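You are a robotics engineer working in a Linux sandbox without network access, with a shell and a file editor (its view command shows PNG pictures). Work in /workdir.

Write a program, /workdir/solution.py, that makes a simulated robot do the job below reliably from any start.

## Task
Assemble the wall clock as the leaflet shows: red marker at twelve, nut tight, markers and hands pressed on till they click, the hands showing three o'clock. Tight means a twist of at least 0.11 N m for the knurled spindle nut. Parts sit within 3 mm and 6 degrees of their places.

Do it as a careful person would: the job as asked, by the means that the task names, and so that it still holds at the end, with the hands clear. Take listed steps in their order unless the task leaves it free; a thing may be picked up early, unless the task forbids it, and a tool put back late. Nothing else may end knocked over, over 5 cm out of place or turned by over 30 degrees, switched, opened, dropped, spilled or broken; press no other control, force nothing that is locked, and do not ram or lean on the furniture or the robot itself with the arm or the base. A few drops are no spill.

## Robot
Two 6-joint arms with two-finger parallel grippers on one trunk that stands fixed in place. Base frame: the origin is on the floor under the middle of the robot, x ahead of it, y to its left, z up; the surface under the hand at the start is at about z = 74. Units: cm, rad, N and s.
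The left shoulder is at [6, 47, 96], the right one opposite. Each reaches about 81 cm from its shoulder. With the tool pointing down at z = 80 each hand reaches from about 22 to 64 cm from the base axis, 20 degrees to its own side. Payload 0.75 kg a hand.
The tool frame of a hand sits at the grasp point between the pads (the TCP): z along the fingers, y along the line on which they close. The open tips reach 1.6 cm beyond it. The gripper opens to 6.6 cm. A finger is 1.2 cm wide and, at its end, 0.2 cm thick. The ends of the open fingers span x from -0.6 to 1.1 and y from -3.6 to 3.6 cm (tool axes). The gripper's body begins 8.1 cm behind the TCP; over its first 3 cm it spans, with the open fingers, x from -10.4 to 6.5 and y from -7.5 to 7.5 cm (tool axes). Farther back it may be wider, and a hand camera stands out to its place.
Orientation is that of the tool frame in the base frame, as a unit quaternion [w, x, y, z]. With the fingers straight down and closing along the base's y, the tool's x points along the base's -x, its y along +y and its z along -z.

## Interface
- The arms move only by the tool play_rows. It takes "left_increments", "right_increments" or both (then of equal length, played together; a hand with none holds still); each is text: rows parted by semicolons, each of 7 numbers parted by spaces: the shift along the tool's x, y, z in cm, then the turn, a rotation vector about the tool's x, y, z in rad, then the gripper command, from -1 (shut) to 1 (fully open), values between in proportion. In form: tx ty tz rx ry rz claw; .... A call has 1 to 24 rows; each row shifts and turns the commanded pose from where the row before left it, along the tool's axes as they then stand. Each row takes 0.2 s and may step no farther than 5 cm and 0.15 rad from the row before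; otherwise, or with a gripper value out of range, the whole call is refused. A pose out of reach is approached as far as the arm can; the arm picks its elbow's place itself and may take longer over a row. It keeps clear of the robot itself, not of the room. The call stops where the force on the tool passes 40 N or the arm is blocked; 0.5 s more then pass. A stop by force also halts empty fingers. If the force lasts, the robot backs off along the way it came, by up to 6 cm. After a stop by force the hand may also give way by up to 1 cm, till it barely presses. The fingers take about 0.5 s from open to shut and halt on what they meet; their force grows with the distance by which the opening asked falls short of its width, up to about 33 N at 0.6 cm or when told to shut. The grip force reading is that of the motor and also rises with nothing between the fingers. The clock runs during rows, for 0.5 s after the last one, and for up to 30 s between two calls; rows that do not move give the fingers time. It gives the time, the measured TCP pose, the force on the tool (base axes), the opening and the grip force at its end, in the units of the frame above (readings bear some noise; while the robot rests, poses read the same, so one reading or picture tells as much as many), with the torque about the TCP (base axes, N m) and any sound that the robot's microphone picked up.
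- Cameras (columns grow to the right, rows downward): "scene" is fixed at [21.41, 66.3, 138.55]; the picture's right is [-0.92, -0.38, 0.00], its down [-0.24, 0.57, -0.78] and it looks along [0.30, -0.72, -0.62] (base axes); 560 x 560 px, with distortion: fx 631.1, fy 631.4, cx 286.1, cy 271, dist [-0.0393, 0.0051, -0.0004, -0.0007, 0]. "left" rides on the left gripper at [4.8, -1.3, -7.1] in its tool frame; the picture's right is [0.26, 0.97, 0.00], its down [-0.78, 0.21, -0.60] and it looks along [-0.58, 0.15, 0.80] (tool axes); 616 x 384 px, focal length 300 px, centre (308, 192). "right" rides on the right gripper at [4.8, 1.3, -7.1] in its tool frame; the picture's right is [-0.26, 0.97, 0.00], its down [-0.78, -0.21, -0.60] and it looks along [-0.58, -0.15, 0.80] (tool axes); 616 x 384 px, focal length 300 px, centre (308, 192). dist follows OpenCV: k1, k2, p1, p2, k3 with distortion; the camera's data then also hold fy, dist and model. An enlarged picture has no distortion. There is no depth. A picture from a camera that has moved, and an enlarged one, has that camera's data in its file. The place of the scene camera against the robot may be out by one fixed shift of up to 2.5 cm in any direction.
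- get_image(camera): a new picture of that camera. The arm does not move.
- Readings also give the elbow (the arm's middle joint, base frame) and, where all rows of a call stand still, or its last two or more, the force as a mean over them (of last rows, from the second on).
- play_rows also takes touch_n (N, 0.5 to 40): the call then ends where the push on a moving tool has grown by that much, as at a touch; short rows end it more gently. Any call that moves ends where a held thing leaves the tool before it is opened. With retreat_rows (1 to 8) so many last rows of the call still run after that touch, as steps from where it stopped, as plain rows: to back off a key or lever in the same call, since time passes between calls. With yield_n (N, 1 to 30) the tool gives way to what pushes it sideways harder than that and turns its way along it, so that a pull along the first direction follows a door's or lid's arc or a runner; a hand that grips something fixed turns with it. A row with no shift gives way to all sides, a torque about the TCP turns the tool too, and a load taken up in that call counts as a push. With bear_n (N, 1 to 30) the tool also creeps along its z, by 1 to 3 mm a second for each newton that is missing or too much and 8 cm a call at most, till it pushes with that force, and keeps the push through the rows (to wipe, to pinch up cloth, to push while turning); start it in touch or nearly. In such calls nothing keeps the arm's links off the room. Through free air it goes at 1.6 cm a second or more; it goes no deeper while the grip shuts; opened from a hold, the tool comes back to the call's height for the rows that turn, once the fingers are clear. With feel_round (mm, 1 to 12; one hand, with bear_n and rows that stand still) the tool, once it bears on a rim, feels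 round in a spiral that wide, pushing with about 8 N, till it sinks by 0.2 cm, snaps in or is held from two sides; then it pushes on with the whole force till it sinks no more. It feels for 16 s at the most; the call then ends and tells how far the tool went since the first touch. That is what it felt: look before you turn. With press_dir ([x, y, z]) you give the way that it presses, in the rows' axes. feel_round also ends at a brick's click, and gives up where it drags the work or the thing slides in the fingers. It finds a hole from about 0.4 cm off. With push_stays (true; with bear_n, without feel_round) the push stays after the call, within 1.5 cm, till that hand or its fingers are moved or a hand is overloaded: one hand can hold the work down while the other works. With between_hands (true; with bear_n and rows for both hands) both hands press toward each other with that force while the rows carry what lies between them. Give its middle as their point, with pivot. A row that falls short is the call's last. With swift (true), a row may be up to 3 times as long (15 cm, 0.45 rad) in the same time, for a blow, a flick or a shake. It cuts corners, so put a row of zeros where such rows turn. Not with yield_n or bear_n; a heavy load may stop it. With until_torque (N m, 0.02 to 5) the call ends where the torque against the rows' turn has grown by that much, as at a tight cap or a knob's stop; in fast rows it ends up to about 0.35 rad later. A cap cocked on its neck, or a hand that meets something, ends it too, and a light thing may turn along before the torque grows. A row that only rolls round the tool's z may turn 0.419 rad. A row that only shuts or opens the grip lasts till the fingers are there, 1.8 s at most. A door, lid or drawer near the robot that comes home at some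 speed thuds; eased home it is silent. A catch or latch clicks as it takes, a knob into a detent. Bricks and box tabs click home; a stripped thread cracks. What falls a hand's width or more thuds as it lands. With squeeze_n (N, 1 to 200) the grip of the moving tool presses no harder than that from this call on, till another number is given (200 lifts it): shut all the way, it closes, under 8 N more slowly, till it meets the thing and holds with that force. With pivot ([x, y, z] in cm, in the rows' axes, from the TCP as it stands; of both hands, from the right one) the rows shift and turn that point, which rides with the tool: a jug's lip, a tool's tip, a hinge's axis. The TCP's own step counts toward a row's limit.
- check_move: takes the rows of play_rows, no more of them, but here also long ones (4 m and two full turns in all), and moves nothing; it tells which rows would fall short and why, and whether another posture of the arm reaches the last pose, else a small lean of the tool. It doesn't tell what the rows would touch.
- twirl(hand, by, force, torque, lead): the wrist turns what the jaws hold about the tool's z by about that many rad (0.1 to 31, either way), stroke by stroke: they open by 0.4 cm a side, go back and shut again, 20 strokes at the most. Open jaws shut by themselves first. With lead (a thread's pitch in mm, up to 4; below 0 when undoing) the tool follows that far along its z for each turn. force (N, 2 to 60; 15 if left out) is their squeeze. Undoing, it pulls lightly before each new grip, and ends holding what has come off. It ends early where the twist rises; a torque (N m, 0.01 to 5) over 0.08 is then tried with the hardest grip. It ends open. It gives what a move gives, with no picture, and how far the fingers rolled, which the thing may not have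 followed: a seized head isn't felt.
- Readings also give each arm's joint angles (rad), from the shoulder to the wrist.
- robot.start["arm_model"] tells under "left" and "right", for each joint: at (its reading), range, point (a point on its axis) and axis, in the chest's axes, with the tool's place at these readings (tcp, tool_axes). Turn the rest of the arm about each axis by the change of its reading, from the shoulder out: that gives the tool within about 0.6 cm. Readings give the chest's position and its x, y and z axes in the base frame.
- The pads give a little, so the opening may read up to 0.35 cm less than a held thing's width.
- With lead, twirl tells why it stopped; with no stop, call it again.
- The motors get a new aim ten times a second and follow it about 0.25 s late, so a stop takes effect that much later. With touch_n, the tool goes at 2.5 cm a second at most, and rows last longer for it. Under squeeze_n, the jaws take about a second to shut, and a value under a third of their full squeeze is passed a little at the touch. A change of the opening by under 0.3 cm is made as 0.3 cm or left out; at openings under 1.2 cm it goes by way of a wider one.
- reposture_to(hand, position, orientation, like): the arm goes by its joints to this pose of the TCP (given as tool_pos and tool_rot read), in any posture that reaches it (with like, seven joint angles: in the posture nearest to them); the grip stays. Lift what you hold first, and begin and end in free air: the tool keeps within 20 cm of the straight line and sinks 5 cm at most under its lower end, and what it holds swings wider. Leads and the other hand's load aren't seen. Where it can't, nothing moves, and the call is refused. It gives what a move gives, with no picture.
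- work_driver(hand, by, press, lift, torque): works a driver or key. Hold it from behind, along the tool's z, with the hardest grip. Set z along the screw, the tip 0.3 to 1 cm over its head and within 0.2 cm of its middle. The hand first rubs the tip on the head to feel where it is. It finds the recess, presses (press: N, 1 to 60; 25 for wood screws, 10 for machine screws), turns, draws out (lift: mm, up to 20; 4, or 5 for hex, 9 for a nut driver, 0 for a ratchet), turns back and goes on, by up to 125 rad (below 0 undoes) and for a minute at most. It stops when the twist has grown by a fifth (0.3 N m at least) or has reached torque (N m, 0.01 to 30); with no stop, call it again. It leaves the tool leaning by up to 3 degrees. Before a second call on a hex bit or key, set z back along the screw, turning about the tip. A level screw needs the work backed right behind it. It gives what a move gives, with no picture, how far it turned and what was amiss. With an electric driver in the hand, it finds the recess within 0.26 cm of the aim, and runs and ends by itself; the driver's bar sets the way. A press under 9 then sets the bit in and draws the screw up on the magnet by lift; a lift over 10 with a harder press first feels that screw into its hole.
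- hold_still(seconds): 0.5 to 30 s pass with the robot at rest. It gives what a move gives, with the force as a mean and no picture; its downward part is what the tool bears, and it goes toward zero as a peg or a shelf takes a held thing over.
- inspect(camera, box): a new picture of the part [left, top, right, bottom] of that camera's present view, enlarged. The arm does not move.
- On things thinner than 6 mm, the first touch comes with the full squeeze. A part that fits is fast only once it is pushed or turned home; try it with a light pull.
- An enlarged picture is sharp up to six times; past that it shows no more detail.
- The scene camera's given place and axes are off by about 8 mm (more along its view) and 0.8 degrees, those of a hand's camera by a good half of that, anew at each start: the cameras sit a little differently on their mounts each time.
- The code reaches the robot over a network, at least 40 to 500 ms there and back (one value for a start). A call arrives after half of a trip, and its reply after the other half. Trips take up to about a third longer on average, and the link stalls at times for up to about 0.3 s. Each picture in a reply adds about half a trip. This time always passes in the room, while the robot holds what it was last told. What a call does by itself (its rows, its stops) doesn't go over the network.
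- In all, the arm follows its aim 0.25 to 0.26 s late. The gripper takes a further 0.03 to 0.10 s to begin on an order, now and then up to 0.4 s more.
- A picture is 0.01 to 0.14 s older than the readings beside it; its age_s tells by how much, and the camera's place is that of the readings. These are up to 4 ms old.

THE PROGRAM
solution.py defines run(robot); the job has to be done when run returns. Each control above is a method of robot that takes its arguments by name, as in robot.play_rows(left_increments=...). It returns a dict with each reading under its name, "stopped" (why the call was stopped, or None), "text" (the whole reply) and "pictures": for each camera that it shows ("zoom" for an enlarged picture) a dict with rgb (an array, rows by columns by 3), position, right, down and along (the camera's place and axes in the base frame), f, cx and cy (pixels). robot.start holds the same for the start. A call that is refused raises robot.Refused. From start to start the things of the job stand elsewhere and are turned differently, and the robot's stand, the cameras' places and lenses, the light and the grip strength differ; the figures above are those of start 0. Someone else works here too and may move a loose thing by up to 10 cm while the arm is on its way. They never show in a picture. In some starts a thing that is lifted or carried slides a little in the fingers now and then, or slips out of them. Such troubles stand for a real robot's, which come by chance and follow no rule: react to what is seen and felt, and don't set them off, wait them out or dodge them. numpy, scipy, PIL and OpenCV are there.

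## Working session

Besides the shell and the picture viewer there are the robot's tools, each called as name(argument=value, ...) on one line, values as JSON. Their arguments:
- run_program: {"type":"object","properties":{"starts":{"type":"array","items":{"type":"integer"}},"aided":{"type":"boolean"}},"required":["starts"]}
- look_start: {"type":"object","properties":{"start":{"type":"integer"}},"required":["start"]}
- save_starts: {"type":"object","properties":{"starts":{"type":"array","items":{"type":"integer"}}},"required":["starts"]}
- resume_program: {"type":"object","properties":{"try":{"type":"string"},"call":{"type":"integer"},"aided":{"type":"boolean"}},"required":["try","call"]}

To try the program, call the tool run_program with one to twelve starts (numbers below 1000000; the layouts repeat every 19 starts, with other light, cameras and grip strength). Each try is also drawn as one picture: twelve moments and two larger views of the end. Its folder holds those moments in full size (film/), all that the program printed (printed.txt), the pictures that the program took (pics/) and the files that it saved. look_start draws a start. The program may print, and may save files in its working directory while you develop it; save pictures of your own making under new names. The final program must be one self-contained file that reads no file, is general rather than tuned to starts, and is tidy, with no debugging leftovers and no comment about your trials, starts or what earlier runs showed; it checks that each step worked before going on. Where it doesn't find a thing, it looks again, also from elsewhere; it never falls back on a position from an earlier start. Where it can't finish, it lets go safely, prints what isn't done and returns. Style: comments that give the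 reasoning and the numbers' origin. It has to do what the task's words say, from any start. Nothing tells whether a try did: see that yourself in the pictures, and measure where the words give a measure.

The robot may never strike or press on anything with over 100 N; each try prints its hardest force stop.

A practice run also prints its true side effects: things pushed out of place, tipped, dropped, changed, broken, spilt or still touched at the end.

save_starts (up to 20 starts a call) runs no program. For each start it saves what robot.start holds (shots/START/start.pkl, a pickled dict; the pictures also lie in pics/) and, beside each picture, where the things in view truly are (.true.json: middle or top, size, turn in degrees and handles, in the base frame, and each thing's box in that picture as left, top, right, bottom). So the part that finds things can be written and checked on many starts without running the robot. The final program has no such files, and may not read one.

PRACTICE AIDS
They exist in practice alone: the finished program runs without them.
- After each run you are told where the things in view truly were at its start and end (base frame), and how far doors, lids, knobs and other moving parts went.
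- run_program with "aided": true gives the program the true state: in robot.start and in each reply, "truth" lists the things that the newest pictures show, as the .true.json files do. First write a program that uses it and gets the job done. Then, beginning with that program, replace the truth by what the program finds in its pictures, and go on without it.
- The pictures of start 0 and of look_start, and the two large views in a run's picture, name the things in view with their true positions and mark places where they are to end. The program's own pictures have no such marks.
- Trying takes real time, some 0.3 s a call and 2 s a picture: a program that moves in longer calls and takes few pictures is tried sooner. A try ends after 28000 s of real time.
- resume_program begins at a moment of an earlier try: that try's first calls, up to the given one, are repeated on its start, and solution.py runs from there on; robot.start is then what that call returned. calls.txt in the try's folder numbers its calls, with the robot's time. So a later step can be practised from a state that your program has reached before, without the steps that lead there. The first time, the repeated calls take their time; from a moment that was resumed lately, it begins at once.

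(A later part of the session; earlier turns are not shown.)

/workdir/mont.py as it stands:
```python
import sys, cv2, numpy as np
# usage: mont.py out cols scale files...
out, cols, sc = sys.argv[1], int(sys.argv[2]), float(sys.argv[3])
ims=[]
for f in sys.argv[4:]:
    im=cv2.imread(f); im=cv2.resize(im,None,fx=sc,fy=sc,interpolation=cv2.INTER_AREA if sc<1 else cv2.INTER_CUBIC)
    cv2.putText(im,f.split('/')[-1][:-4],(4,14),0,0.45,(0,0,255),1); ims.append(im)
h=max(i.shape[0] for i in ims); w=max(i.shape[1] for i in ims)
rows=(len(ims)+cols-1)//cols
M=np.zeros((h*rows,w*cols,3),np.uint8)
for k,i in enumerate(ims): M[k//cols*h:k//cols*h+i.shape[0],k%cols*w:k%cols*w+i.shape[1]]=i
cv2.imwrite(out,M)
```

```bash
cd /workdir; grep -v "^\[{" runs/003_start0/printed.txt | cut -c1-200; ls runs/003_start0/pics/*.png; python3 mont.py pics/m.png 3 1 $(ls runs/003_start0/pics/*.png | grep -v 000_)
```

```text
left cmd [45. 20. 92.] err [-0.08 -0.17  0.58] rot [-0.69 -0.34 -0.11] F [1.3, -1.3, 2.3] w 6.6 None t 2.6 real 1.1
left cmd [45. 20. 92.] err [-0.1  -0.15  0.47] rot [-0.69 -0.34 -0.23] F [2.4, -2.2, 1.7] w 6.6 None t 3.5 real 0.3
left cmd [45. 20. 92.] err [-0.11 -0.13  0.45] rot [-0.69 -0.34 -0.23] F [1.9, -2.0, 2.2] w 6.6 None t 4.4 real 0.3
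left cmd [45. 20. 92.] err [-0.12 -0.12  0.42] rot [-0.69 -0.34 -0.11] F [1.2, -1.2, 2.4] w 6.6 None t 5.4 real 0.4
left cmd [45.1 20.  92. ] err [-0.18 -0.1   0.39] rot [-0.69 -0.34 -0.23] F [-5.9, 2.4, -0.8] w 6.6 None t 6.3 real 0.7
left cmd [45.2 20.  92. ] err [-0.26 -0.09  0.37] rot [-0.69 -0.23 -0.23] F [-6.1, 3.5, -1.0] w 6.6 None t 7.3 real 0.4
left cmd [45.3 20.  92. ] err [-0.24 -0.09  0.24] rot [-0.57 -0.23 -0.23] F [-7.5, 4.9, -1.9] w 6.6 None t 8.2 real 0.4
left cmd [45.4 20.  92. ] err [-0.21 -0.14  0.2 ] rot [-0.69 -0.34 -0.23] F [-8.9, 5.4, -2.2] w 6.6 None t 9.1 real 0.4
left cmd [45.5 20.  92. ] err [-0.29 -0.14  0.21] rot [-0.69 -0.34 -0.23] F [-8.0, 4.5, -1.0] w 6.6 None t 10.1 real 0.3
left cmd [45.6 20.  92. ] err [-0.28 -0.06  0.22] rot [-0.69 -0.23 -0.23] F [-8.6, 4.9, -1.2] w 6.6 None t 11.0 real 0.3
left cmd [45.6 20.1 92. ] err [-0.24 -0.15  0.23] rot [-0.69 -0.34 -0.23] F [-7.9, 4.0, -0.2] w 6.6 None t 11.9 real 0.7
left cmd [45.6 20.2 92. ] err [-0.16 -0.16  0.23] rot [-0.69 -0.34 -0.23] F [-3.5, 2.7, 0.4] w 6.6 None t 12.9 real 0.3
left cmd [45.6 20.3 92. ] err [-0.12 -0.16  0.22] rot [-0.69 -0.23 -0.23] F [-4.2, 2.1, -0.5] w 6.6 None t 13.8 real 0.3
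left cmd [45.6 20.4 92. ] err [-0.08 -0.21  0.22] rot [-0.69 -0.23 -0.23] F [-3.9, 1.4, 0.2] w 6.6 None t 14.8 real 0.3
left cmd [45.6 20.5 92. ] err [-0.07 -0.29  0.22] rot [-0.69 -0.23 -0.23] F [1.6, -0.8, 0.5] w 6.6 None t 15.7 real 0.3
left cmd [45.6 20.6 92. ] err [-0.06 -0.35  0.2 ] rot [-0.69 -0.23 -0.23] F [1.0, -1.5, 1.0] w 6.6 None t 16.6 real 0.3
left cmd [45.6 20.6 92.1] err [-0.07 -0.28  0.1 ] rot [-0.57 -0.11 -0.23] F [-3.4, 2.2, -1.3] w 6.6 None t 17.6 real 0.7
left cmd [45.6 20.6 92.2] err [-0.09 -0.26  0.01] rot [-0.57  0.   -0.23] F [-1.6, 1.5, -0.7] w 6.6 None t 18.5 real 0.4
left cmd [45.6 20.6 92.3] err [-0.07 -0.2  -0.09] rot [-0.57  0.   -0.23] F [-4.0, 2.4, -0.8] w 6.6 None t 19.4 real 0.4
left cmd [45.6 20.6 92.4] err [-0.09 -0.18 -0.18] rot [-0.46  0.11 -0.23] F [-2.0, 0.1, -1.5] w 6.6 None t 20.4 real 0.4
left cmd [45.6 20.6 92.5] err [-0.08 -0.17 -0.27] rot [-0.46  0.11 -0.23] F [-0.4, -1.1, -0.8] w 6.6 None t 21.3 real 0.3
left cmd [45.6 20.6 92.6] err [-0.16 -0.13 -0.37] rot [-0.34  0.34 -0.11] F [-0.9, 0.4, -1.2] w 6.6 None t 22.2 real 0.3
left cmd [45.5 20.5 92.5] err [-0.06 -0.02 -0.27] rot [-0.34  0.34 -0.11] F [2.2, -1.5, 1.1] w 6.6 None t 23.2 real 0.6
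left cmd [45.4 20.4 92.4] err [ 0.03  0.07 -0.18] rot [-0.34  0.34 -0.11] F [6.1, -4.1, 1.3] w 6.6 None t 24.1 real 0.4
left cmd [45.3 20.3 92.3] err [ 0.06  0.06 -0.14] rot [-0.46  0.34 -0.11] F [5.5, -3.4, 2.2] w 6.6 None t 25.1 real 0.4
left cmd [45.2 20.2 92.2] err [ 0.11  0.05 -0.08] rot [-0.46  0.23 -0.23] F [4.2, -2.8, 0.9] w 6.6 None t 26.0 real 0.3
left cmd [45.1 20.1 92.1] err [ 0.1   0.   -0.04] rot [-0.46  0.23 -0.23] F [4.7, -2.2, 1.3] w 6.6 None t 26.9 real 0.4
left cmd [45. 20. 92.] err [ 0.13 -0.02 -0.01] rot [-0.46  0.11 -0.23] F [5.2, -3.3, 1.5] w 6.6 None t 27.9 real 0.4
left cmd [55. 15. 85.] err [-0.26 -0.3   0.23] rot [-0.57  0.   -0.11] F [-13.0, 7.4, 0.2] w 6.6 None t 29.9 real 0.7
taken
left cmd [55. 15. 85.] err [-0.16 -0.32  0.18] rot [-0.57  0.   -0.11] F [-8.8, 4.6, -1.1] w 0.0 None t 32.4 real 0.8
left cmd [55. 15. 85.] err [-0.14 -0.31  0.16] rot [-0.69  0.   -0.11] F [-7.3, 5.0, -0.4] w 1.61 None t 35.1 real 1.0
left cmd [40.  8. 92.] err [ 0.31  0.22 -1.18] rot [0.57 1.03 0.  ] F [4.4, -5.0, -1.8] w 3.29 None t 37.6 real 1.0
right cmd [ 40. -14. 100.] err [-0.08 -0.18  0.34] rot [-0.1  -0.21 -0.35] F [-7.9, -2.7, -0.8] w 6.6 None t 40.9 real 1.2
left cmd [40.  8. 92.] err [-0.04  0.11 -1.11] rot [0.81 0.97 0.32] F [3.7, -4.3, -1.3] w 3.29 None t 44.8 real 1.1
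left cmd [ 40.  25. 100.] err [ 0.05 -0.35 -0.78] rot [ 0.    0.92 -0.8 ] F [7.0, -4.9, 0.6] w 6.6 None t 48.2 real 1.2
right cmd [42. -8. 92.] err [ 0.11 -0.13  0.26] rot [ 0.23 -0.34  0.23] F [-8.5, -8.8, -1.7] w 6.6 None t 51.6 real 1.5
right cmd [42. -8. 85.] err [0.21 0.08 1.03] rot [ 0.46 -0.46  0.11] F [1.9, 1.4, 3.8] w 6.6 None t 53.3 real 0.6
right cmd [ 57. -25.  85.] err [-0.11  0.09  0.47] rot [ 0.23 -0.23  0.  ] F [-12.5, -5.1, -0.8] w 6.6 None t 56.0 real 1.0
runs/003_start0/pics/000_left.png
runs/003_start0/pics/000_right.png
runs/003_start0/pics/000_scene.png
runs/003_start0/pics/034_left.png
runs/003_start0/pics/036_left.png
runs/003_start0/pics/038_left.png
runs/003_start0/pics/039_zoom.png
runs/003_start0/pics/042_left.png
runs/003_start0/pics/046_right.png
runs/003_start0/pics/047_scene.png
runs/003_start0/pics/049_right.png
runs/003_start0/pics/053_right.png
runs/003_start0/pics/056_right.png
runs/003_start0/pics/058_right.png
```

View /workdir/pics/m.png

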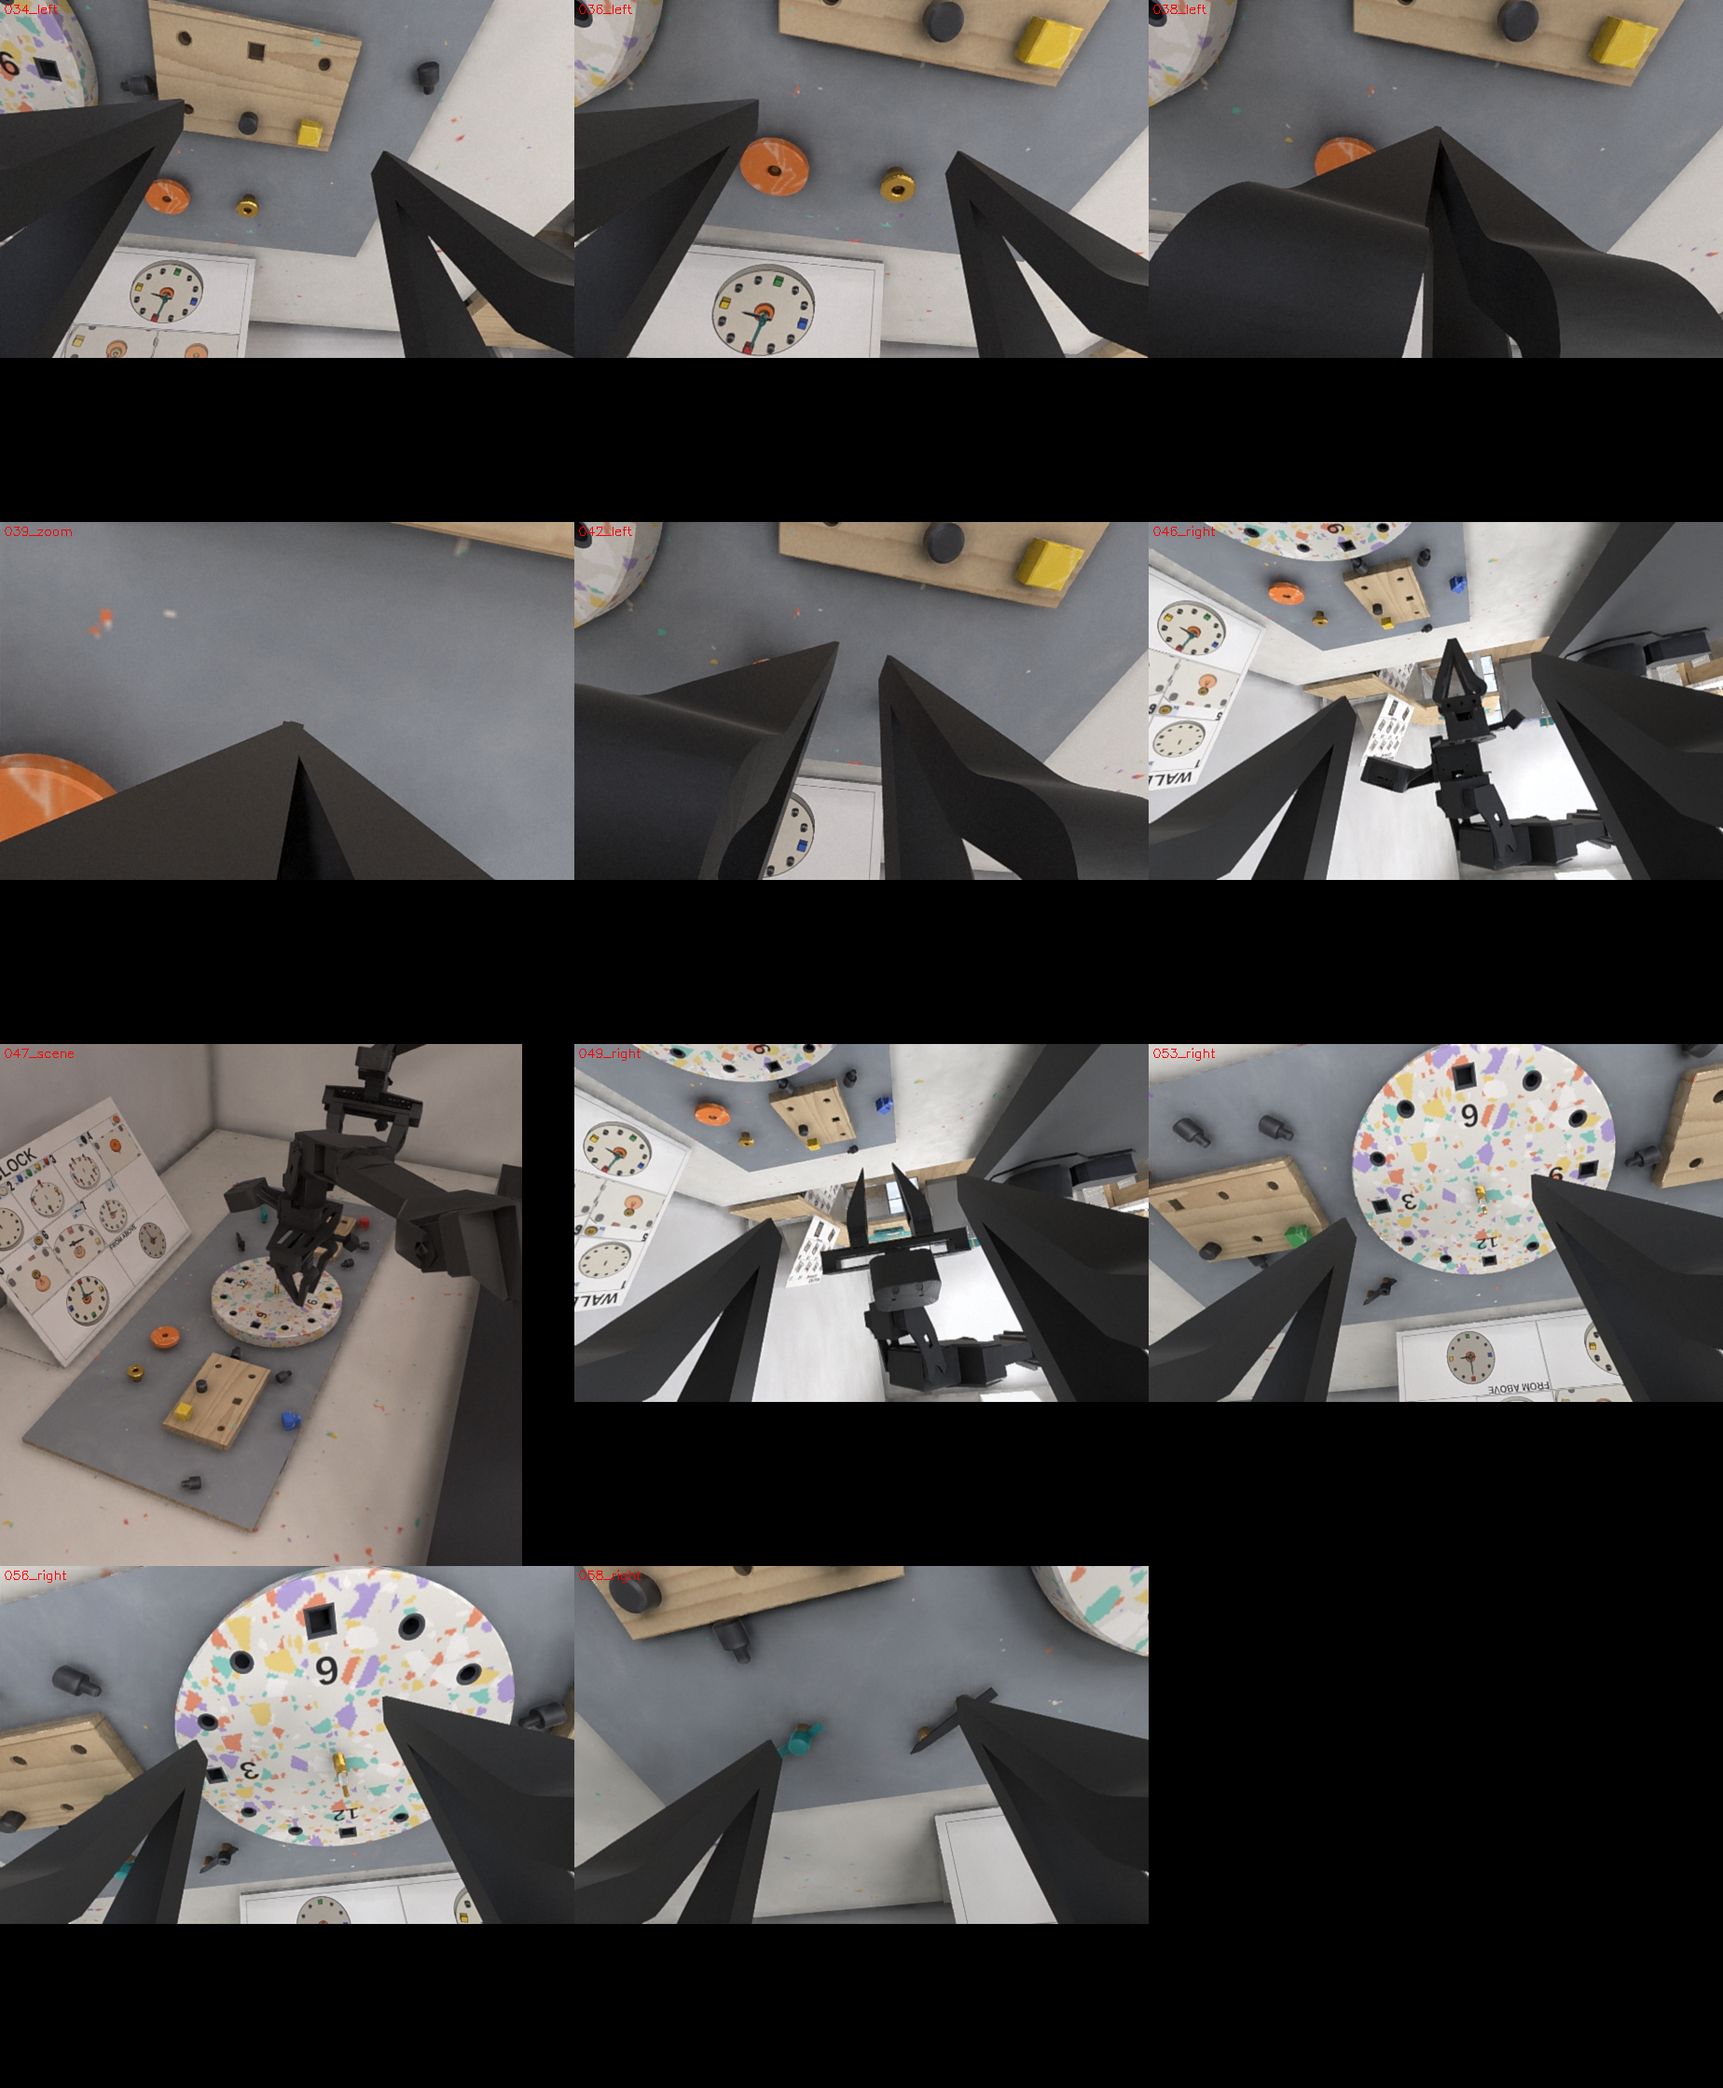

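View /workdir/runs/004_start17/pics/000_scene.png

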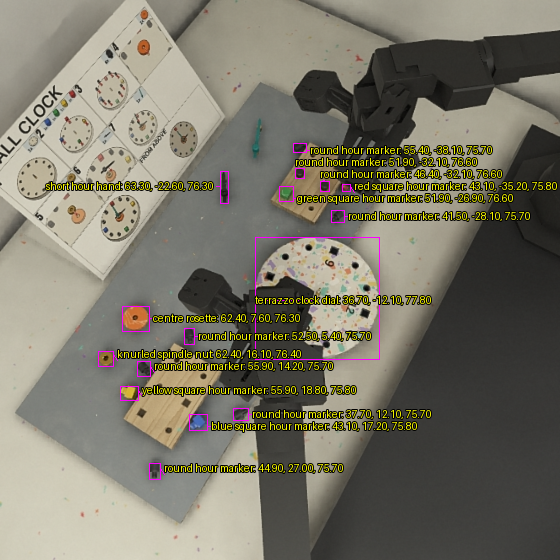

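```bash
mkdir -p /workdir/dev; cd /workdir/dev; cat > kin.py <<'E'
import numpy as np
from scipy.spatial.transform import Rotation as Rot
def rx(a): c,s=np.cos(a),np.sin(a); return np.array([[1,0,0],[0,c,-s],[0,s,c]])
def ry(a): c,s=np.cos(a),np.sin(a); return np.array([[c,0,s],[0,1,0],[-s,0,c]])
def rz(a): c,s=np.cos(a),np.sin(a); return np.array([[c,-s,0],[s,c,0],[0,0,1]])
def q2R(q): return Rot.from_quat([q[1],q[2],q[3],q[0]]).as_matrix()
L1=np.hypot(30,6);A1=np.arctan2(6,30);L2=30.;L3=20.0
LO=np.array([-3.054,-1.815,0.035,-3.054,-1.8326,-3.054]);HI=np.array([3.054,1.2217,3.106,3.054,2.199,3.054])
def fk(h,q):
    m=-1 if h=='left' else 1
    S=np.array([6,-47*m,96.])
    R=rz(m*q[0]); E=S+R@ry(q[1]+A1)@[0,0,L1]
    R=R@ry(q[1]+q[2]); W=E+R@[0,0,L2]
    R=R@rz(m*q[3])@ry(q[4])@rz(m*q[5])
    return W+R@[0,0,L3],R
def ik(h,p,R):
    m=-1 if h=='left' else 1
    W=p-L3*R[:,2]-[6,-47*m,96.]
    az=np.arctan2(W[1],W[0]); r=np.hypot(W[0],W[1]); d=np.hypot(r,W[2])
    c=(L1*L1+d*d-L2*L2)/(2*L1*d)
    if abs(c)>1: return None
    up=np.arctan2(r,W[2])-np.arccos(c)
    fo=np.arctan2(r-L1*np.sin(up),W[2]-L1*np.cos(up))
    M=(rz(az)@ry(fo)).T@R
    return np.array([m*az,up-A1,fo-up+A1,m*np.arctan2(M[1,2],M[0,2]),np.arccos(np.clip(M[2,2],-1,1)),m*np.arctan2(M[2,1],-M[2,0])])
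def ok(q,mg=0.0): return q is not None and (q>LO+mg).all() and (q<HI-mg).all()
def tool(yaw,tilt=0):
    "yaw: azimuth (deg) of the tool's -x; tilt>0: fingers point along that azimuth, camera side low"
    return rz(np.radians(yaw))@ry(np.pi-np.radians(tilt))
E
cd /workdir; python3 - <<'E'
import sys; sys.path.insert(0,'dev')
from kin import *
import pickle
np.set_printoptions(precision=3,suppress=True,linewidth=200)
for i in range(0,19,2):
    s=pickle.load(open(f'shots/{i}/start.pkl','rb'))
    for h in ('left','right'):
        m=s['arm_model'][h]; q=np.delete(m['at'],2); p,R=fk(h,q)
        c=s['pictures'][h]; Rm=q2R(s[h+'_tool_rot'])
        C=np.c_[c['right'],c['down'],c['along']]
        print(i,h,p-s[h+'_tool_pos'],np.abs(R-np.array(m['tool_axes']).T).max().round(4),ik(h,np.array(s[h+'_tool_pos']),Rm)-q,m['point'][1],Rm.T@(c['position']-s[h+'_tool_pos']),Rot.from_matrix(Rm.T@C).as_euler('ZXZ',degrees=True),c['f'],c['cx'],c['cy'],c.get('dist'))
    print(s['chest position'],s['chest axes'][0])
E
```

```text
0 left [ 0.005 -0.041 -0.042] 0.0008 [-0.001 -0.001 -0.     0.     0.002  0.001] [6.0, 47.0, 0.0] [ 4.747 -1.255 -7.078] [-104.741   36.686  179.817] 300.0 308.0 192.0 None
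0 right [ 0.029  0.049 -0.027] 0.0008 [ 0.    -0.002  0.002 -0.001 -0.001  0.   ] [6.0, -47.0, 0.0] [ 4.803  1.334 -6.983] [-75.193  36.607 179.96 ] 300.0 308.0 192.0 None
[-0.02, -0.01, 96.0] [1.0, 0.0, 0.0]
2 left [ 0.008 -0.046 -0.05 ] 0.0008 [ 0.001 -0.003  0.003 -0.002 -0.001  0.   ] [6.0, 47.0, 0.0] [ 4.73  -1.264 -7.117] [-104.684   36.539  179.803] 300.0 308.0 192.0 None
2 right [ 0.025  0.035 -0.055] 0.0009 [-0.    -0.001  0.     0.     0.001  0.001] [6.0, -47.0, 0.0] [ 4.793  1.284 -6.932] [-75.011  36.737 179.843] 300.0 308.0 192.0 None
[0.01, 0.0, 95.98] [1.0, 0.0, 0.0]
4 left [ 0.034 -0.037 -0.041] 0.0009 [ 0.001 -0.002  0.002 -0.002  0.     0.002] [6.0, 47.0, 0.0] [ 4.843 -1.367 -7.099] [-104.614   36.634  179.936] 300.0 308.0 192.0 None
4 right [ 0.023  0.025 -0.03 ] 0.0009 [-0.    -0.001  0.001  0.001  0.     0.   ] [6.0, -47.0, 0.0] [ 4.806  1.24  -6.945] [ -75.091   36.767 -179.911] 300.0 308.0 192.0 None
[-0.0, -0.0, 95.99] [1.0, 0.0, 0.0]
6 left [ 0.031 -0.04  -0.039] 0.0007 [ 0.    -0.003  0.003 -0.001 -0.001  0.002] [6.0, 47.0, 0.0] [ 4.877 -1.193 -7.071] [-105.006   36.648 -179.86 ] 300.0 308.0 192.0 None
6 right [ 0.011  0.016 -0.021] 0.0009 [-0.    -0.001  0.    -0.     0.     0.001] [6.0, -47.0, 0.0] [ 4.819  1.26  -6.944] [ -75.323   36.697 -179.903] 300.0 308.0 192.0 None
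[-0.01, 0.01, 96.01] [1.0, 0.0004, 0.0]
8 left [ 0.002 -0.043 -0.05 ] 0.0009 [-0.    -0.002  0.002 -0.    -0.001  0.001] [6.0, 47.0, 0.0] [ 4.803 -1.219 -7.084] [-104.859   36.633 -179.916] 300.0 308.0 192.0 None
8 right [ 0.029  0.023 -0.029] 0.0008 [-0.    -0.003  0.003  0.    -0.002  0.001] [6.0, -47.0, 0.0] [ 4.826  1.29  -6.942] [-75.097  36.561 179.892] 300.0 308.0 192.0 None
[-0.01, -0.02, 96.0] [1.0, 0.0, 0.0]
10 left [ 0.006 -0.05  -0.022] 0.0008 [-0.    -0.002  0.003 -0.001 -0.001  0.001] [6.0, 47.0, 0.0] [ 4.833 -1.229 -7.104] [-104.957   36.707 -179.855] 300.0 308.0 192.0 None
10 right [ 0.027  0.044 -0.04 ] 0.0009 [ 0.001 -0.003  0.003 -0.002 -0.001  0.001] [6.0, -47.0, 0.0] [ 4.812  1.31  -6.995] [ -75.323   36.562 -179.879] 300.0 308.0 192.0 None
[-0.01, -0.01, 96.0] [1.0, 0.0, 0.0]
12 left [ 0.015 -0.031 -0.053] 0.0008 [ 0.    -0.002  0.002 -0.001 -0.001  0.001] [6.0, 47.0, 0.0] [ 4.763 -1.339 -7.085] [-104.99    36.618 -179.801] 300.0 308.0 192.0 None
12 right [ 0.016  0.023 -0.039] 0.0008 [-0.    -0.002  0.001 -0.    -0.     0.001] [6.0, -47.0, 0.0] [ 4.826  1.286 -7.004] [ -75.266   36.555 -179.898] 300.0 308.0 192.0 None
[-0.01, 0.0, 96.02] [1.0, 0.0, 0.0]
14 left [ 0.006 -0.036 -0.045] 0.0008 [-0.    -0.003  0.003 -0.    -0.002  0.   ] [6.0, 47.0, 0.0] [ 4.834 -1.383 -7.073] [-104.856   36.675 -179.959] 300.0 308.0 192.0 None
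14 right [ 0.019  0.027 -0.026] 0.0008 [-0.    -0.003  0.003 -0.    -0.002 -0.   ] [6.0, -47.0, 0.0] [ 4.803  1.272 -6.977] [-75.045  36.619 179.898] 300.0 308.0 192.0 None
[0.0, -0.0, 96.01] [1.0, 0.0, 0.0]
16 left [ 0.018 -0.046 -0.05 ] 0.0008 [ 0.    -0.003  0.002 -0.001 -0.001  0.001] [6.0, 47.0, 0.0] [ 4.774 -1.224 -7.077] [-104.852   36.499  179.976] 300.0 308.0 192.0 None
16 right [ 0.035  0.033 -0.02 ] 0.0009 [ 0.001 -0.004  0.004 -0.001 -0.003  0.002] [6.0, -47.0, 0.0] [ 4.792  1.298 -7.009] [-74.979  36.509 179.677] 300.0 308.0 192.0 None
[-0.0, -0.01, 96.01] [1.0, 0.0, 0.0]
18 left [ 0.001 -0.017 -0.071] 0.0009 [-0.    -0.002  0.001  0.    -0.001  0.001] [6.0, 47.0, 0.0] [ 4.928 -1.253 -7.051] [-104.839   36.67   179.984] 300.0 308.0 192.0 None
18 right [ 0.044  0.024 -0.023] 0.0008 [ 0.001 -0.002  0.002 -0.001 -0.001  0.002] [6.0, -47.0, 0.0] [ 4.783  1.254 -6.922] [-75.111  36.633 179.89 ] 300.0 308.0 192.0 None
[-0.01, 0.0, 96.0] [1.0, 0.0, 0.0]
```

```bash
cd /workdir/dev; cat > base.py <<'E'
import numpy as np, cv2, os, time, pickle
from kin import *
np.set_printoptions(precision=2,suppress=True,linewidth=200)
LOG=[]
class Arm:
    def __init__(s,robot,h):
        s.r=robot; s.h=h; s.p=np.array(robot.start[h+'_tool_pos']); s.R=q2R(robot.start[h+'_tool_rot']); s.g=1; s.last=robot.start
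    def meas(s): return np.array(s.last[s.h+'_tool_pos']),q2R(s.last[s.h+'_tool_rot'])
    def play(s,poses,tail=0,quiet=False,**k):
        rows=[]
        for p,R in poses:
            rows.append([*(s.R.T@(p-s.p)),*Rot.from_matrix(s.R.T@R).as_rotvec(),s.g]); s.p,s.R=p,R
        rows+=[[0]*6+[s.g]]*tail
        for i in range(0,len(rows),24):
            r=s.r.play_rows(**{s.h+'_increments':';'.join(' '.join('%.5f'%v for v in w) for w in rows[i:i+24])},**k)
        s.last=r; m,Rm=s.meas()
        LOG.append(dict(kind='move',h=s.h,p=s.p,R=s.R,r={a:b for a,b in r.items() if a not in('pictures',)}))
        if not quiet: print(s.h,'cmd',s.p,'err',m-s.p,'rot',np.degrees(Rot.from_matrix(Rm@s.R.T).as_rotvec()),'F',r[s.h+'_force'],'T',r[s.h+'_wrist_torque'],'w',r[s.h+'_gripper_width'],r[s.h+'_grip_force'],r['stopped'],'t',r['time'],[l for l in r['text'].split('\n') if not l.startswith(('left','right','time','chest'))])
        return r
    def line(s,p,R=None,g=None,n=None,**k):
        p=np.array(p,float); R=s.R if R is None else R
        if g is not None: s.g=g
        rv=Rot.from_matrix(s.R.T@R).as_rotvec()
        n=n or max(1,int(np.ceil(max(np.linalg.norm(p-s.p)/3,np.linalg.norm(rv)/0.14))))
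        return s.play([(s.p+(p-s.p)*(i+1)/n,s.R@Rot.from_rotvec(rv*(i+1)/n).as_matrix()) for i in range(n)],**k)
    def go(s,p,R,g=None,**k):
        if g is not None: s.g=g
        a=ik(s.h,s.p,s.R); b=ik(s.h,np.array(p,float),R); assert ok(b),b
        n=1
        while True:
            P=[fk(s.h,a+(b-a)*i/n) for i in range(n+1)]
            if all(np.linalg.norm(P[i+1][0]-P[i][0])<4 and Rot.from_matrix(P[i][1].T@P[i+1][1]).magnitude()<0.145 for i in range(n)): break
            n+=1
        return s.play(P[1:],**k)
    def pic(s,box=None,tag=''):
        r=s.r.get_image(camera=s.h) if box is None else s.r.inspect(camera=s.h,box=[int(v) for v in box])
        c=r['pictures'][s.h if box is None else 'zoom']
        LOG.append(dict(kind='pic',h=s.h,tag=tag,c=c,box=box,p=s.p,R=s.R,r={a:b for a,b in s.last.items() if a not in('pictures',)},truth=r.get('truth')))
        return c
def save(): pickle.dump(LOG,open('log.pkl','wb'))
E
cd /workdir; cat > solution.py <<'E'
import sys; sys.path.insert(0,'/workdir/dev')
from base import *
def run(robot):
    L=Arm(robot,'left');R=Arm(robot,'right')
    D=np.array([t for t in robot.start['truth'] if 'dial' in t['name']][0]['centre'])
    rng=np.random.default_rng(1)
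    for A,B,sg in ((L,R,-1),(R,L,1)):
        B.go([30,30*sg*1.0*(1 if B is L else 1)*(1 if (B is L)==(sg>0) else -1)*(1) if False else (35 if B is L else -35),100],tool(-20 if B is L else 20))
        A.go([35,-sg*5,100],tool(0))
        n=0
        while n<30:
            yaw=rng.uniform(-130,130)+sg*45; tilt=rng.uniform(-45,40); Rt=tool(yaw,tilt)
            cam=A.r.start['pictures'][A.h]; R0=q2R(robot.start[A.h+'_tool_rot'])
            al=Rt@R0.T@cam['along']; dn=Rt@R0.T@cam['down']; v=al-0.35*dn; v/=np.linalg.norm(v)
            if v[2]>-0.55: continue
            c=D+[rng.uniform(-3,3),rng.uniform(-3,3),0]-v*rng.uniform(20,30)
            p=c-Rt@[4.8,sg*1.3,-7]
            if p[2]<88 or not ok(ik(A.h,p,Rt),0.05) or ik(A.h,p,Rt)[4]<0.4 or abs(ik(A.h,p,Rt)[3])>1.3: continue
            A.go(p,Rt,quiet=True); A.pic(tag='dial'); n+=1
        A.go([35,-sg*15,102],tool(0))
    # side views of the left hand
    L.go([38,8,94],tool(0),g=-0.45)
    R.go([38,-20,100],tool(90,45))
    R.pic(tag='side'); R.pic([260,100,420,340],tag='side')
    R.go([38,-12,100],tool(90,55))
    R.pic(tag='side'); R.pic([260,60,420,260],tag='side')
    L.go([38,8,94],tool(-90),g=-0.45)
    R.pic(tag='side'); R.pic([230,60,450,280],tag='side')
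    save()
E
sed -i 's/        B.go(\[30,30.*/        B.go([30,35 if B is L else -35,100],tool(-20 if B is L else 20))/' solution.py
```

```text
(no output)
```

run_program(starts=[0,10,13], aided=true)

```text
start 0: the program ran to its end; ended at 213 s after 136 calls; force stops 0; side effects: none; picture: runs/005_start0/film.png
truly, at the start (base frame, cm): terrazzo clock dial middle [49.3, -5.9, 78.0], turned -91.0 degrees; centre rosette middle [61.9, 10.0, 76.3], turned -91.0 degrees; round hour marker middle [41.8, 10.1, 75.7], turned -31.0 degrees; round hour marker middle [46.0, 31.8, 75.7], turned 119.0 degrees; yellow square hour marker middle [51.6, 23.0, 76.6], turned -91.0 degrees; round hour marker middle [50.4, 8.4, 75.7], turned 13.0 degrees; round hour marker middle [51.5, 17.8, 76.6], turned -91.0 degrees; green square hour marker middle [51.1, -24.4, 76.6], turned -91.0 degrees; round hour marker middle [41.1, -21.5, 75.7], turned -43.0 degrees; round hour marker middle [40.0, -28.5, 75.7], turned -66.0 degrees; blue square hour marker middle [37.9, 17.8, 75.8], turned -143.0 degrees; round hour marker middle [54.4, -31.9, 75.7], turned -90.0 degrees; round hour marker middle [51.0, -34.8, 76.6], turned -91.0 degrees; red square hour marker middle [42.0, -37.3, 75.8], turned -66.0 degrees; knurled spindle nut middle [62.0, 18.5, 76.4], turned -91.0 degrees; short hour hand middle [62.5, -20.3, 76.3], turned -56.0 degrees
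truly, at the end (base frame, cm): terrazzo clock dial middle [49.3, -5.9, 78.0], turned -91.0 degrees; centre rosette middle [61.9, 10.0, 76.3], turned -91.0 degrees; round hour marker middle [41.8, 10.1, 75.7], turned -31.0 degrees; round hour marker middle [46.0, 31.8, 75.7], turned 119.0 degrees; yellow square hour marker middle [51.6, 23.0, 76.6], turned -91.0 degrees; round hour marker middle [50.4, 8.4, 75.7], turned 13.0 degrees; round hour marker middle [51.5, 17.8, 76.6], turned -91.0 degrees; round hour marker middle [41.1, -21.5, 75.7], turned -43.0 degrees; round hour marker middle [40.0, -28.5, 75.7], turned -66.0 degrees; blue square hour marker middle [37.9, 17.8, 75.8], turned -143.0 degrees; red square hour marker middle [42.0, -37.3, 75.8], turned -66.0 degrees; knurled spindle nut middle [62.0, 18.5, 76.4], turned -91.0 degrees; short hour hand middle [62.5, -20.3, 76.3], turned -56.0 degrees; long minute hand middle [62.7, -33.1, 76.5], turned -156.0 degrees; clock work board middle [53.3, -5.9, 75.2], turned -91.0 degrees
right cmd [ 30. -35. 100.] err [ 0.01  0.29 -0.11] rot [-0.01  0.7  -0.3 ] F [5.9, 2.8, 1.0] T [-0.11, 0.19, -0.01] w 6.6 0.0 None t 1.7 []
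left cmd [ 35.   5. 100.] err [-0.53  0.28  0.36] rot [ 0.11  0.11 -0.34] F [-6.2, 8.8, -2.8] T [0.13, 0.16, 0.0] w 6.6 0.1 None t 3.0 []
left cmd [ 35.  15. 102.] err [ 0.13 -0.48 -0.98] rot [ 0.34  0.34 -0.34] F [7.4, -7.2, 2.0] T [-0.07, -0.15, -0.01] w 6.6 0.0 None t 93.4 []
left cmd [ 30.  35. 100.] err [ 0.23 -0.07 -0.1 ] rot [-0.5   0.44  0.19] F [4.1, -2.7, 1.3] T [0.06, 0.11, 0.0] w 6.6 0.1 None t 95.3 []
right cmd [ 35.  -5. 100.] err [-0.02  0.06  0.23] rot [ 0.34 -0.34  0.23] F [-6.5, -10.0, -4.1] T [0.13, -0.18, 0.05] w 6.6 0.0 None t 98.0 []
right cmd [ 35. -15. 102.] err [ 0.41  0.24 -0.85] rot [-0.57  0.69  0.23] F [7.3, 6.3, 0.4] T [0.2, -0.12, 0.0] w 6.6 0.1 None t 200.5 []
left cmd [38.  8. 94.] err [-0.25  0.16  0.27] rot [-0.34 -0.11 -0.34] F [-5.6, 7.4, -2.0] T [-0.15, -0.07, -0.01] w 1.82 0.1 None t 202.8 []
right cmd [ 38. -20. 100.] err [-0.01  0.14 -0.75] rot [-0.36  1.19  0.32] F [7.6, 2.9, 0.6] T [-0.02, 0.17, 0.18] w 6.6 0.0 None t 206.6 []
right cmd [ 38. -12. 100.] err [-0.21 -0.09  0.25] rot [-0.28  0.14  0.07] F [-5.7, -4.5, -0.6] T [-0.07, 0.13, 0.21] w 6.6 0.1 None t 208.6 []
left cmd [38.  8. 94.] err [-0.03  0.01  0.37] rot [-0.57 -0.08  0.16] F [-6.8, 9.3, -3.2] T [-0.13, -0.04, 0.02] w 1.82 0.2 None t 212.2 []

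start 10: the program ran to its end; ended at 217 s after 139 calls; force stops 0; side effects: none; picture: runs/005_start10/film.png
truly, at the start (base frame, cm): terrazzo clock dial middle [39.1, -4.3, 78.0], turned -14.0 degrees; centre rosette middle [60.8, 12.0, 76.3], turned -90.0 degrees; round hour marker middle [40.4, 13.0, 75.7], turned -61.0 degrees; round hour marker middle [39.4, 32.8, 75.7], turned -91.0 degrees; yellow square hour marker middle [53.5, 28.9, 75.8], turned 87.0 degrees; round hour marker middle [50.3, 14.6, 76.6], turned -90.0 degrees; round hour marker middle [53.3, 23.0, 75.7], turned -17.0 degrees; green square hour marker middle [50.0, -22.4, 76.6], turned -90.0 degrees; round hour marker middle [41.3, -21.4, 75.7], turned -180.0 degrees; round hour marker middle [40.7, -25.5, 75.7], turned 45.0 degrees; blue square hour marker middle [37.0, 21.5, 75.8], turned -166.0 degrees; round hour marker middle [49.9, -27.6, 76.6], turned -90.0 degrees; round hour marker middle [56.7, -30.2, 75.7], turned -10.0 degrees; red square hour marker middle [40.7, -34.3, 75.8], turned 175.0 degrees; knurled spindle nut middle [60.8, 20.5, 76.4], turned -90.0 degrees; short hour hand middle [61.4, -18.3, 76.3], turned -55.0 degrees
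truly, at the end (base frame, cm): terrazzo clock dial middle [39.1, -4.3, 78.0], turned -14.0 degrees; centre rosette middle [60.8, 12.0, 76.3], turned -90.0 degrees; round hour marker middle [40.4, 13.0, 75.7], turned -61.0 degrees; round hour marker middle [39.4, 32.8, 75.7], turned -91.0 degrees; yellow square hour marker middle [53.5, 28.9, 75.8], turned 87.0 degrees; round hour marker middle [50.3, 14.6, 76.6], turned -90.0 degrees; round hour marker middle [53.3, 23.0, 75.7], turned -17.0 degrees; green square hour marker middle [50.0, -22.4, 76.6], turned -90.0 degrees; blue square hour marker middle [37.0, 21.5, 75.8], turned -166.0 degrees; round hour marker middle [56.7, -30.2, 75.7], turned -10.0 degrees; knurled spindle nut middle [60.8, 20.5, 76.4], turned -90.0 degrees; short hour hand middle [61.4, -18.3, 76.3], turned -55.0 degrees; long minute hand middle [61.6, -31.1, 76.5], turned -155.0 degrees; clock work board middle [52.1, -3.9, 75.2], turned -90.0 degrees
right cmd [ 30. -35. 100.] err [ 0.07  0.26 -0.16] rot [ 0.24  0.62 -0.19] F [6.2, 2.5, 1.9] T [-0.11, 0.13, 0.01] w 6.59 0.0 None t 1.8 []
left cmd [ 35.   5. 100.] err [-0.25  0.21  0.48] rot [0.   0.11 0.23] F [-6.7, 9.6, -2.6] T [0.14, 0.18, 0.03] w 6.59 0.2 None t 3.1 []
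left cmd [ 35.  15. 102.] err [ -1.84 -16.82 -11.74] rot [ -2.54  17.23 -19.42] F [-0.8, 1.3, 1.4] T [-0.1, -0.09, 0.05] w 6.59 0.0 None t 96.7 []
left cmd [ 30.  35. 100.] err [  3.91 -16.33 -13.17] rot [ -2.12  19.28 -18.57] F [6.7, -4.9, -1.6] T [0.04, 0.15, 0.0] w 6.59 0.1 None t 98.7 []
right cmd [ 35.  -5. 100.] err [ 0.14 -0.19  0.16] rot [ 0.23 -0.11  0.34] F [-7.5, -9.1, -4.1] T [0.17, -0.08, 0.02] w 6.59 0.0 None t 101.1 []
right cmd [ 35. -15. 102.] err [ 0.1   0.35 -0.74] rot [-0.69  0.57 -0.23] F [7.0, 8.0, 2.5] T [-0.03, -0.05, 0.04] w 6.59 0.1 None t 205.6 []
left cmd [38.  8. 94.] err [-3.14 -9.63 -9.45] rot [ -3.25  17.73 -23.99] F [-3.4, 5.5, 0.7] T [-0.04, -0.08, 0.01] w 1.78 0.0 None t 207.5 []
right cmd [ 38. -20. 100.] err [-0.15  0.18 -0.57] rot [-0.36  0.97  0.4 ] F [6.9, 3.1, 0.1] T [0.0, 0.08, 0.14] w 6.59 0.1 None t 211.2 []
right cmd [ 38. -12. 100.] err [-0.4  -0.34  0.2 ] rot [-0.09  0.18  0.37] F [-4.9, -4.3, -0.7] T [-0.06, 0.04, 0.18] w 6.59 0.0 None t 212.9 []
left cmd [38.  8. 94.] err [ -3.32 -10.    -9.23] rot [ -3.52  17.28 -23.59] F [0.4, -0.1, 1.3] T [0.03, -0.02, -0.02] w 1.78 0.1 None t 216.3 []

start 13: the program ran to its end; ended at 233 s after 139 calls; force stops 0; side effects: none; picture: runs/005_start13/film.png
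truly, at the start (base frame, cm): terrazzo clock dial middle [41.0, -1.8, 78.0], turned -66.0 degrees; centre rosette middle [61.0, 14.3, 76.3], turned -91.0 degrees; round hour marker middle [34.6, 22.7, 75.2], turned 142.0 degrees; round hour marker middle [42.5, 32.4, 75.7], turned -56.0 degrees; yellow square hour marker middle [50.7, 31.2, 75.8], turned -29.0 degrees; round hour marker middle [50.5, 16.9, 76.6], turned -91.0 degrees; round hour marker middle [50.6, 22.1, 76.6], turned -91.0 degrees; green square hour marker middle [50.2, -20.1, 76.6], turned -91.0 degrees; round hour marker middle [44.7, -20.1, 76.6], turned -91.0 degrees; round hour marker middle [41.3, -25.8, 75.7], turned -133.0 degrees; blue square hour marker middle [36.3, 24.1, 75.8], turned 140.0 degrees; round hour marker middle [50.1, -25.3, 76.6], turned -91.0 degrees; round hour marker middle [55.0, -29.2, 75.7], turned -29.0 degrees; red square hour marker middle [37.9, -29.1, 75.8], turned -25.0 degrees; knurled spindle nut middle [61.1, 22.8, 76.4], turned -91.0 degrees; short hour hand middle [61.6, -16.0, 76.3], turned -56.0 degrees
truly, at the end (base frame, cm): terrazzo clock dial middle [41.0, -1.8, 78.0], turned -66.0 degrees; centre rosette middle [61.0, 14.3, 76.3], turned -91.0 degrees; round hour marker middle [34.6, 22.7, 75.2], turned 142.0 degrees; round hour marker middle [42.5, 32.4, 75.7], turned -56.0 degrees; yellow square hour marker middle [50.7, 31.2, 75.8], turned -29.0 degrees; round hour marker middle [50.5, 16.9, 76.6], turned -91.0 degrees; round hour marker middle [50.6, 22.1, 76.6], turned -91.0 degrees; green square hour marker middle [50.2, -20.1, 76.6], turned -91.0 degrees; round hour marker middle [41.3, -25.8, 75.7], turned -133.0 degrees; blue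 square hour marker middle [36.3, 24.1, 75.8], turned 140.0 degrees; round hour marker middle [50.1, -25.3, 76.6], turned -91.0 degrees; round hour marker middle [55.0, -29.2, 75.7], turned -29.0 degrees; knurled spindle nut middle [61.1, 22.8, 76.4], turned -91.0 degrees; short hour hand middle [61.6, -16.0, 76.3], turned -56.0 degrees; long minute hand middle [61.8, -28.8, 76.5], turned -156.0 degrees; clock work board middle [52.3, -1.7, 75.2], turned -91.0 degrees
right cmd [ 30. -35. 100.] err [ 0.32  0.14 -0.15] rot [ 0.18  0.96 -0.19] F [5.5, 3.2, 2.5] T [-0.1, 0.17, 0.03] w 6.6 0.0 None t 1.8 []
left cmd [ 35.   5. 100.] err [0.06 0.3  0.41] rot [-0.11 -0.11  0.11] F [-7.2, 11.0, -4.7] T [-0.11, -0.09, -0.05] w 6.6 0.1 None t 3.1 []
left cmd [ 35.  15. 102.] err [ 0.25 -0.18 -1.03] rot [0.57 0.69 0.34] F [5.8, -6.9, 0.3] T [-0.2, -0.09, 0.05] w 6.6 0.1 None t 113.8 []
left cmd [ 30.  35. 100.] err [ 0.1  -0.16 -0.05] rot [-0.35  0.64  0.3 ] F [5.5, -3.1, 2.6] T [0.08, 0.15, 0.01] w 6.6 0.0 None t 115.7 []
right cmd [ 35.  -5. 100.] err [ 0.1  -0.17  0.41] rot [ 0.23 -0.23 -0.  ] F [-6.5, -9.2, -3.8] T [0.19, -0.09, -0.01] w 6.6 0.1 None t 118.3 []
right cmd [ 35. -15. 102.] err [-0.06 -0.06  0.15] rot [ 0.34 -0.57  0.11] F [-4.8, -5.4, -3.1] T [0.1, -0.09, -0.03] w 6.6 0.1 None t 221.2 []
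left cmd [38.  8. 94.] err [-0.08  0.23  0.58] rot [-0.57 -0.23  0.  ] F [-6.5, 8.9, -2.8] T [-0.23, -0.1, -0.02] w 1.84 0.0 None t 223.5 []
right cmd [ 38. -20. 100.] err [ 0.22  0.09 -0.72] rot [ 0.08  1.23 -0.02] F [7.3, 3.0, 0.2] T [0.01, 0.12, 0.18] w 6.6 0.1 None t 227.2 []
right cmd [ 38. -12. 100.] err [-0.15 -0.38  0.03] rot [0.38 0.28 0.33] F [-5.7, -3.2, -1.0] T [-0.03, 0.13, 0.17] w 6.6 0.1 None t 229.0 []
left cmd [38.  8. 94.] err [-0.02  0.01  0.49] rot [-0.49 -0.32  0.49] F [-1.6, 1.8, 1.2] T [-0.02, 0.06, 0.03] w 1.84 0.1 None t 232.5 []
```

```bash
cd /workdir; ls runs; tail -n 8 runs/*start13/printed.txt
```

```text
002_start14
003_start0
004_start17
005_start0
005_start10
005_start13
left cmd [ 35.  15. 102.] err [ 0.25 -0.18 -1.03] rot [0.57 0.69 0.34] F [5.8, -6.9, 0.3] T [-0.2, -0.09, 0.05] w 6.6 0.1 None t 113.8 []
left cmd [ 30.  35. 100.] err [ 0.1  -0.16 -0.05] rot [-0.35  0.64  0.3 ] F [5.5, -3.1, 2.6] T [0.08, 0.15, 0.01] w 6.6 0.0 None t 115.7 []
right cmd [ 35.  -5. 100.] err [ 0.1  -0.17  0.41] rot [ 0.23 -0.23 -0.  ] F [-6.5, -9.2, -3.8] T [0.19, -0.09, -0.01] w 6.6 0.1 None t 118.3 []
right cmd [ 35. -15. 102.] err [-0.06 -0.06  0.15] rot [ 0.34 -0.57  0.11] F [-4.8, -5.4, -3.1] T [0.1, -0.09, -0.03] w 6.6 0.1 None t 221.2 []
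left cmd [38.  8. 94.] err [-0.08  0.23  0.58] rot [-0.57 -0.23  0.  ] F [-6.5, 8.9, -2.8] T [-0.23, -0.1, -0.02] w 1.84 0.0 None t 223.5 []
right cmd [ 38. -20. 100.] err [ 0.22  0.09 -0.72] rot [ 0.08  1.23 -0.02] F [7.3, 3.0, 0.2] T [0.01, 0.12, 0.18] w 6.6 0.1 None t 227.2 []
right cmd [ 38. -12. 100.] err [-0.15 -0.38  0.03] rot [0.38 0.28 0.33] F [-5.7, -3.2, -1.0] T [-0.03, 0.13, 0.17] w 6.6 0.1 None t 229.0 []
left cmd [38.  8. 94.] err [-0.02  0.01  0.49] rot [-0.49 -0.32  0.49] F [-1.6, 1.8, 1.2] T [-0.02, 0.06, 0.03] w 1.84 0.1 None t 232.5 []
```

```bash
cd /workdir
python3 - <<'E'
import sys; sys.path.insert(0,'dev')
from base import *
for s in (0,10,13):
  L=pickle.load(open(f'runs/005_start{s}/log.pkl','rb'))
  bad=False
  for i,e in enumerate(L):
    if e['kind']=='move':
        r=e['r']; h=e['h']; ex=[l for l in r['text'].split('\n') if not l.startswith(('left','right','time','chest'))]
        err=np.array(r[h+'_tool_pos'])-e['p']
        if r['stopped'] or ex or (np.abs(err).max()>1.5 and not bad):
            print(s,i,h,e['p'],err,r['stopped'],ex,ik(h,e['p'],e['R']),r[h+'_joint angles'], L[i-2]['r'][h+'_joint angles']); bad=True
L=pickle.load(open(f'runs/005_start0/log.pkl','rb'))
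S=[e for e in L if e['kind']=='pic' and e['tag']=='side']
for k,e in enumerate(S): cv2.imwrite(f'pics/s{k}.png',e['c']['rgb'][...,::-1]); print(e['c']['rgb'].shape,e['c']['f'])
E
python3 mont.py pics/m.png 3 1 pics/s1.png pics/s3.png pics/s5.png
```

```text
0 10 left [41.85 -3.64 91.65] [-0.25 -0.06 -1.83] None [] [ 1.04  0.76  0.95 -0.31  1.08  0.75] [1.045, 0.796, 0.0, 0.937, -0.311, 1.087, 0.752] [1.089, 1.037, 0.0, 0.431, -0.344, 1.506, 1.119]
10 8 left [27.36 -4.88 94.26] [ 0.02  0.13 -2.18] None [] [ 1.33  0.62  1.11 -0.47  1.25  1.3 ] [1.332, 0.667, 0.0, 1.103, -0.464, 1.257, 1.302] [0.66, 0.791, 0.0, 1.098, 0.771, 1.206, 1.487]
13 6 left [44.81  4.61 88.24] [-0.32 -0.05 -1.95] None [] [0.6  0.8  1.09 0.77 1.24 1.45] [0.604, 0.84, 0.0, 1.079, 0.761, 1.25, 1.452] [0.984, 0.995, 0.0, 0.377, -0.01, 1.758, 1.344]
(384, 616, 3) 300.0
(384, 616, 3) 480.0
(384, 616, 3) 300.0
(384, 616, 3) 576.0
(384, 616, 3) 300.0
(384, 616, 3) 523.6
```

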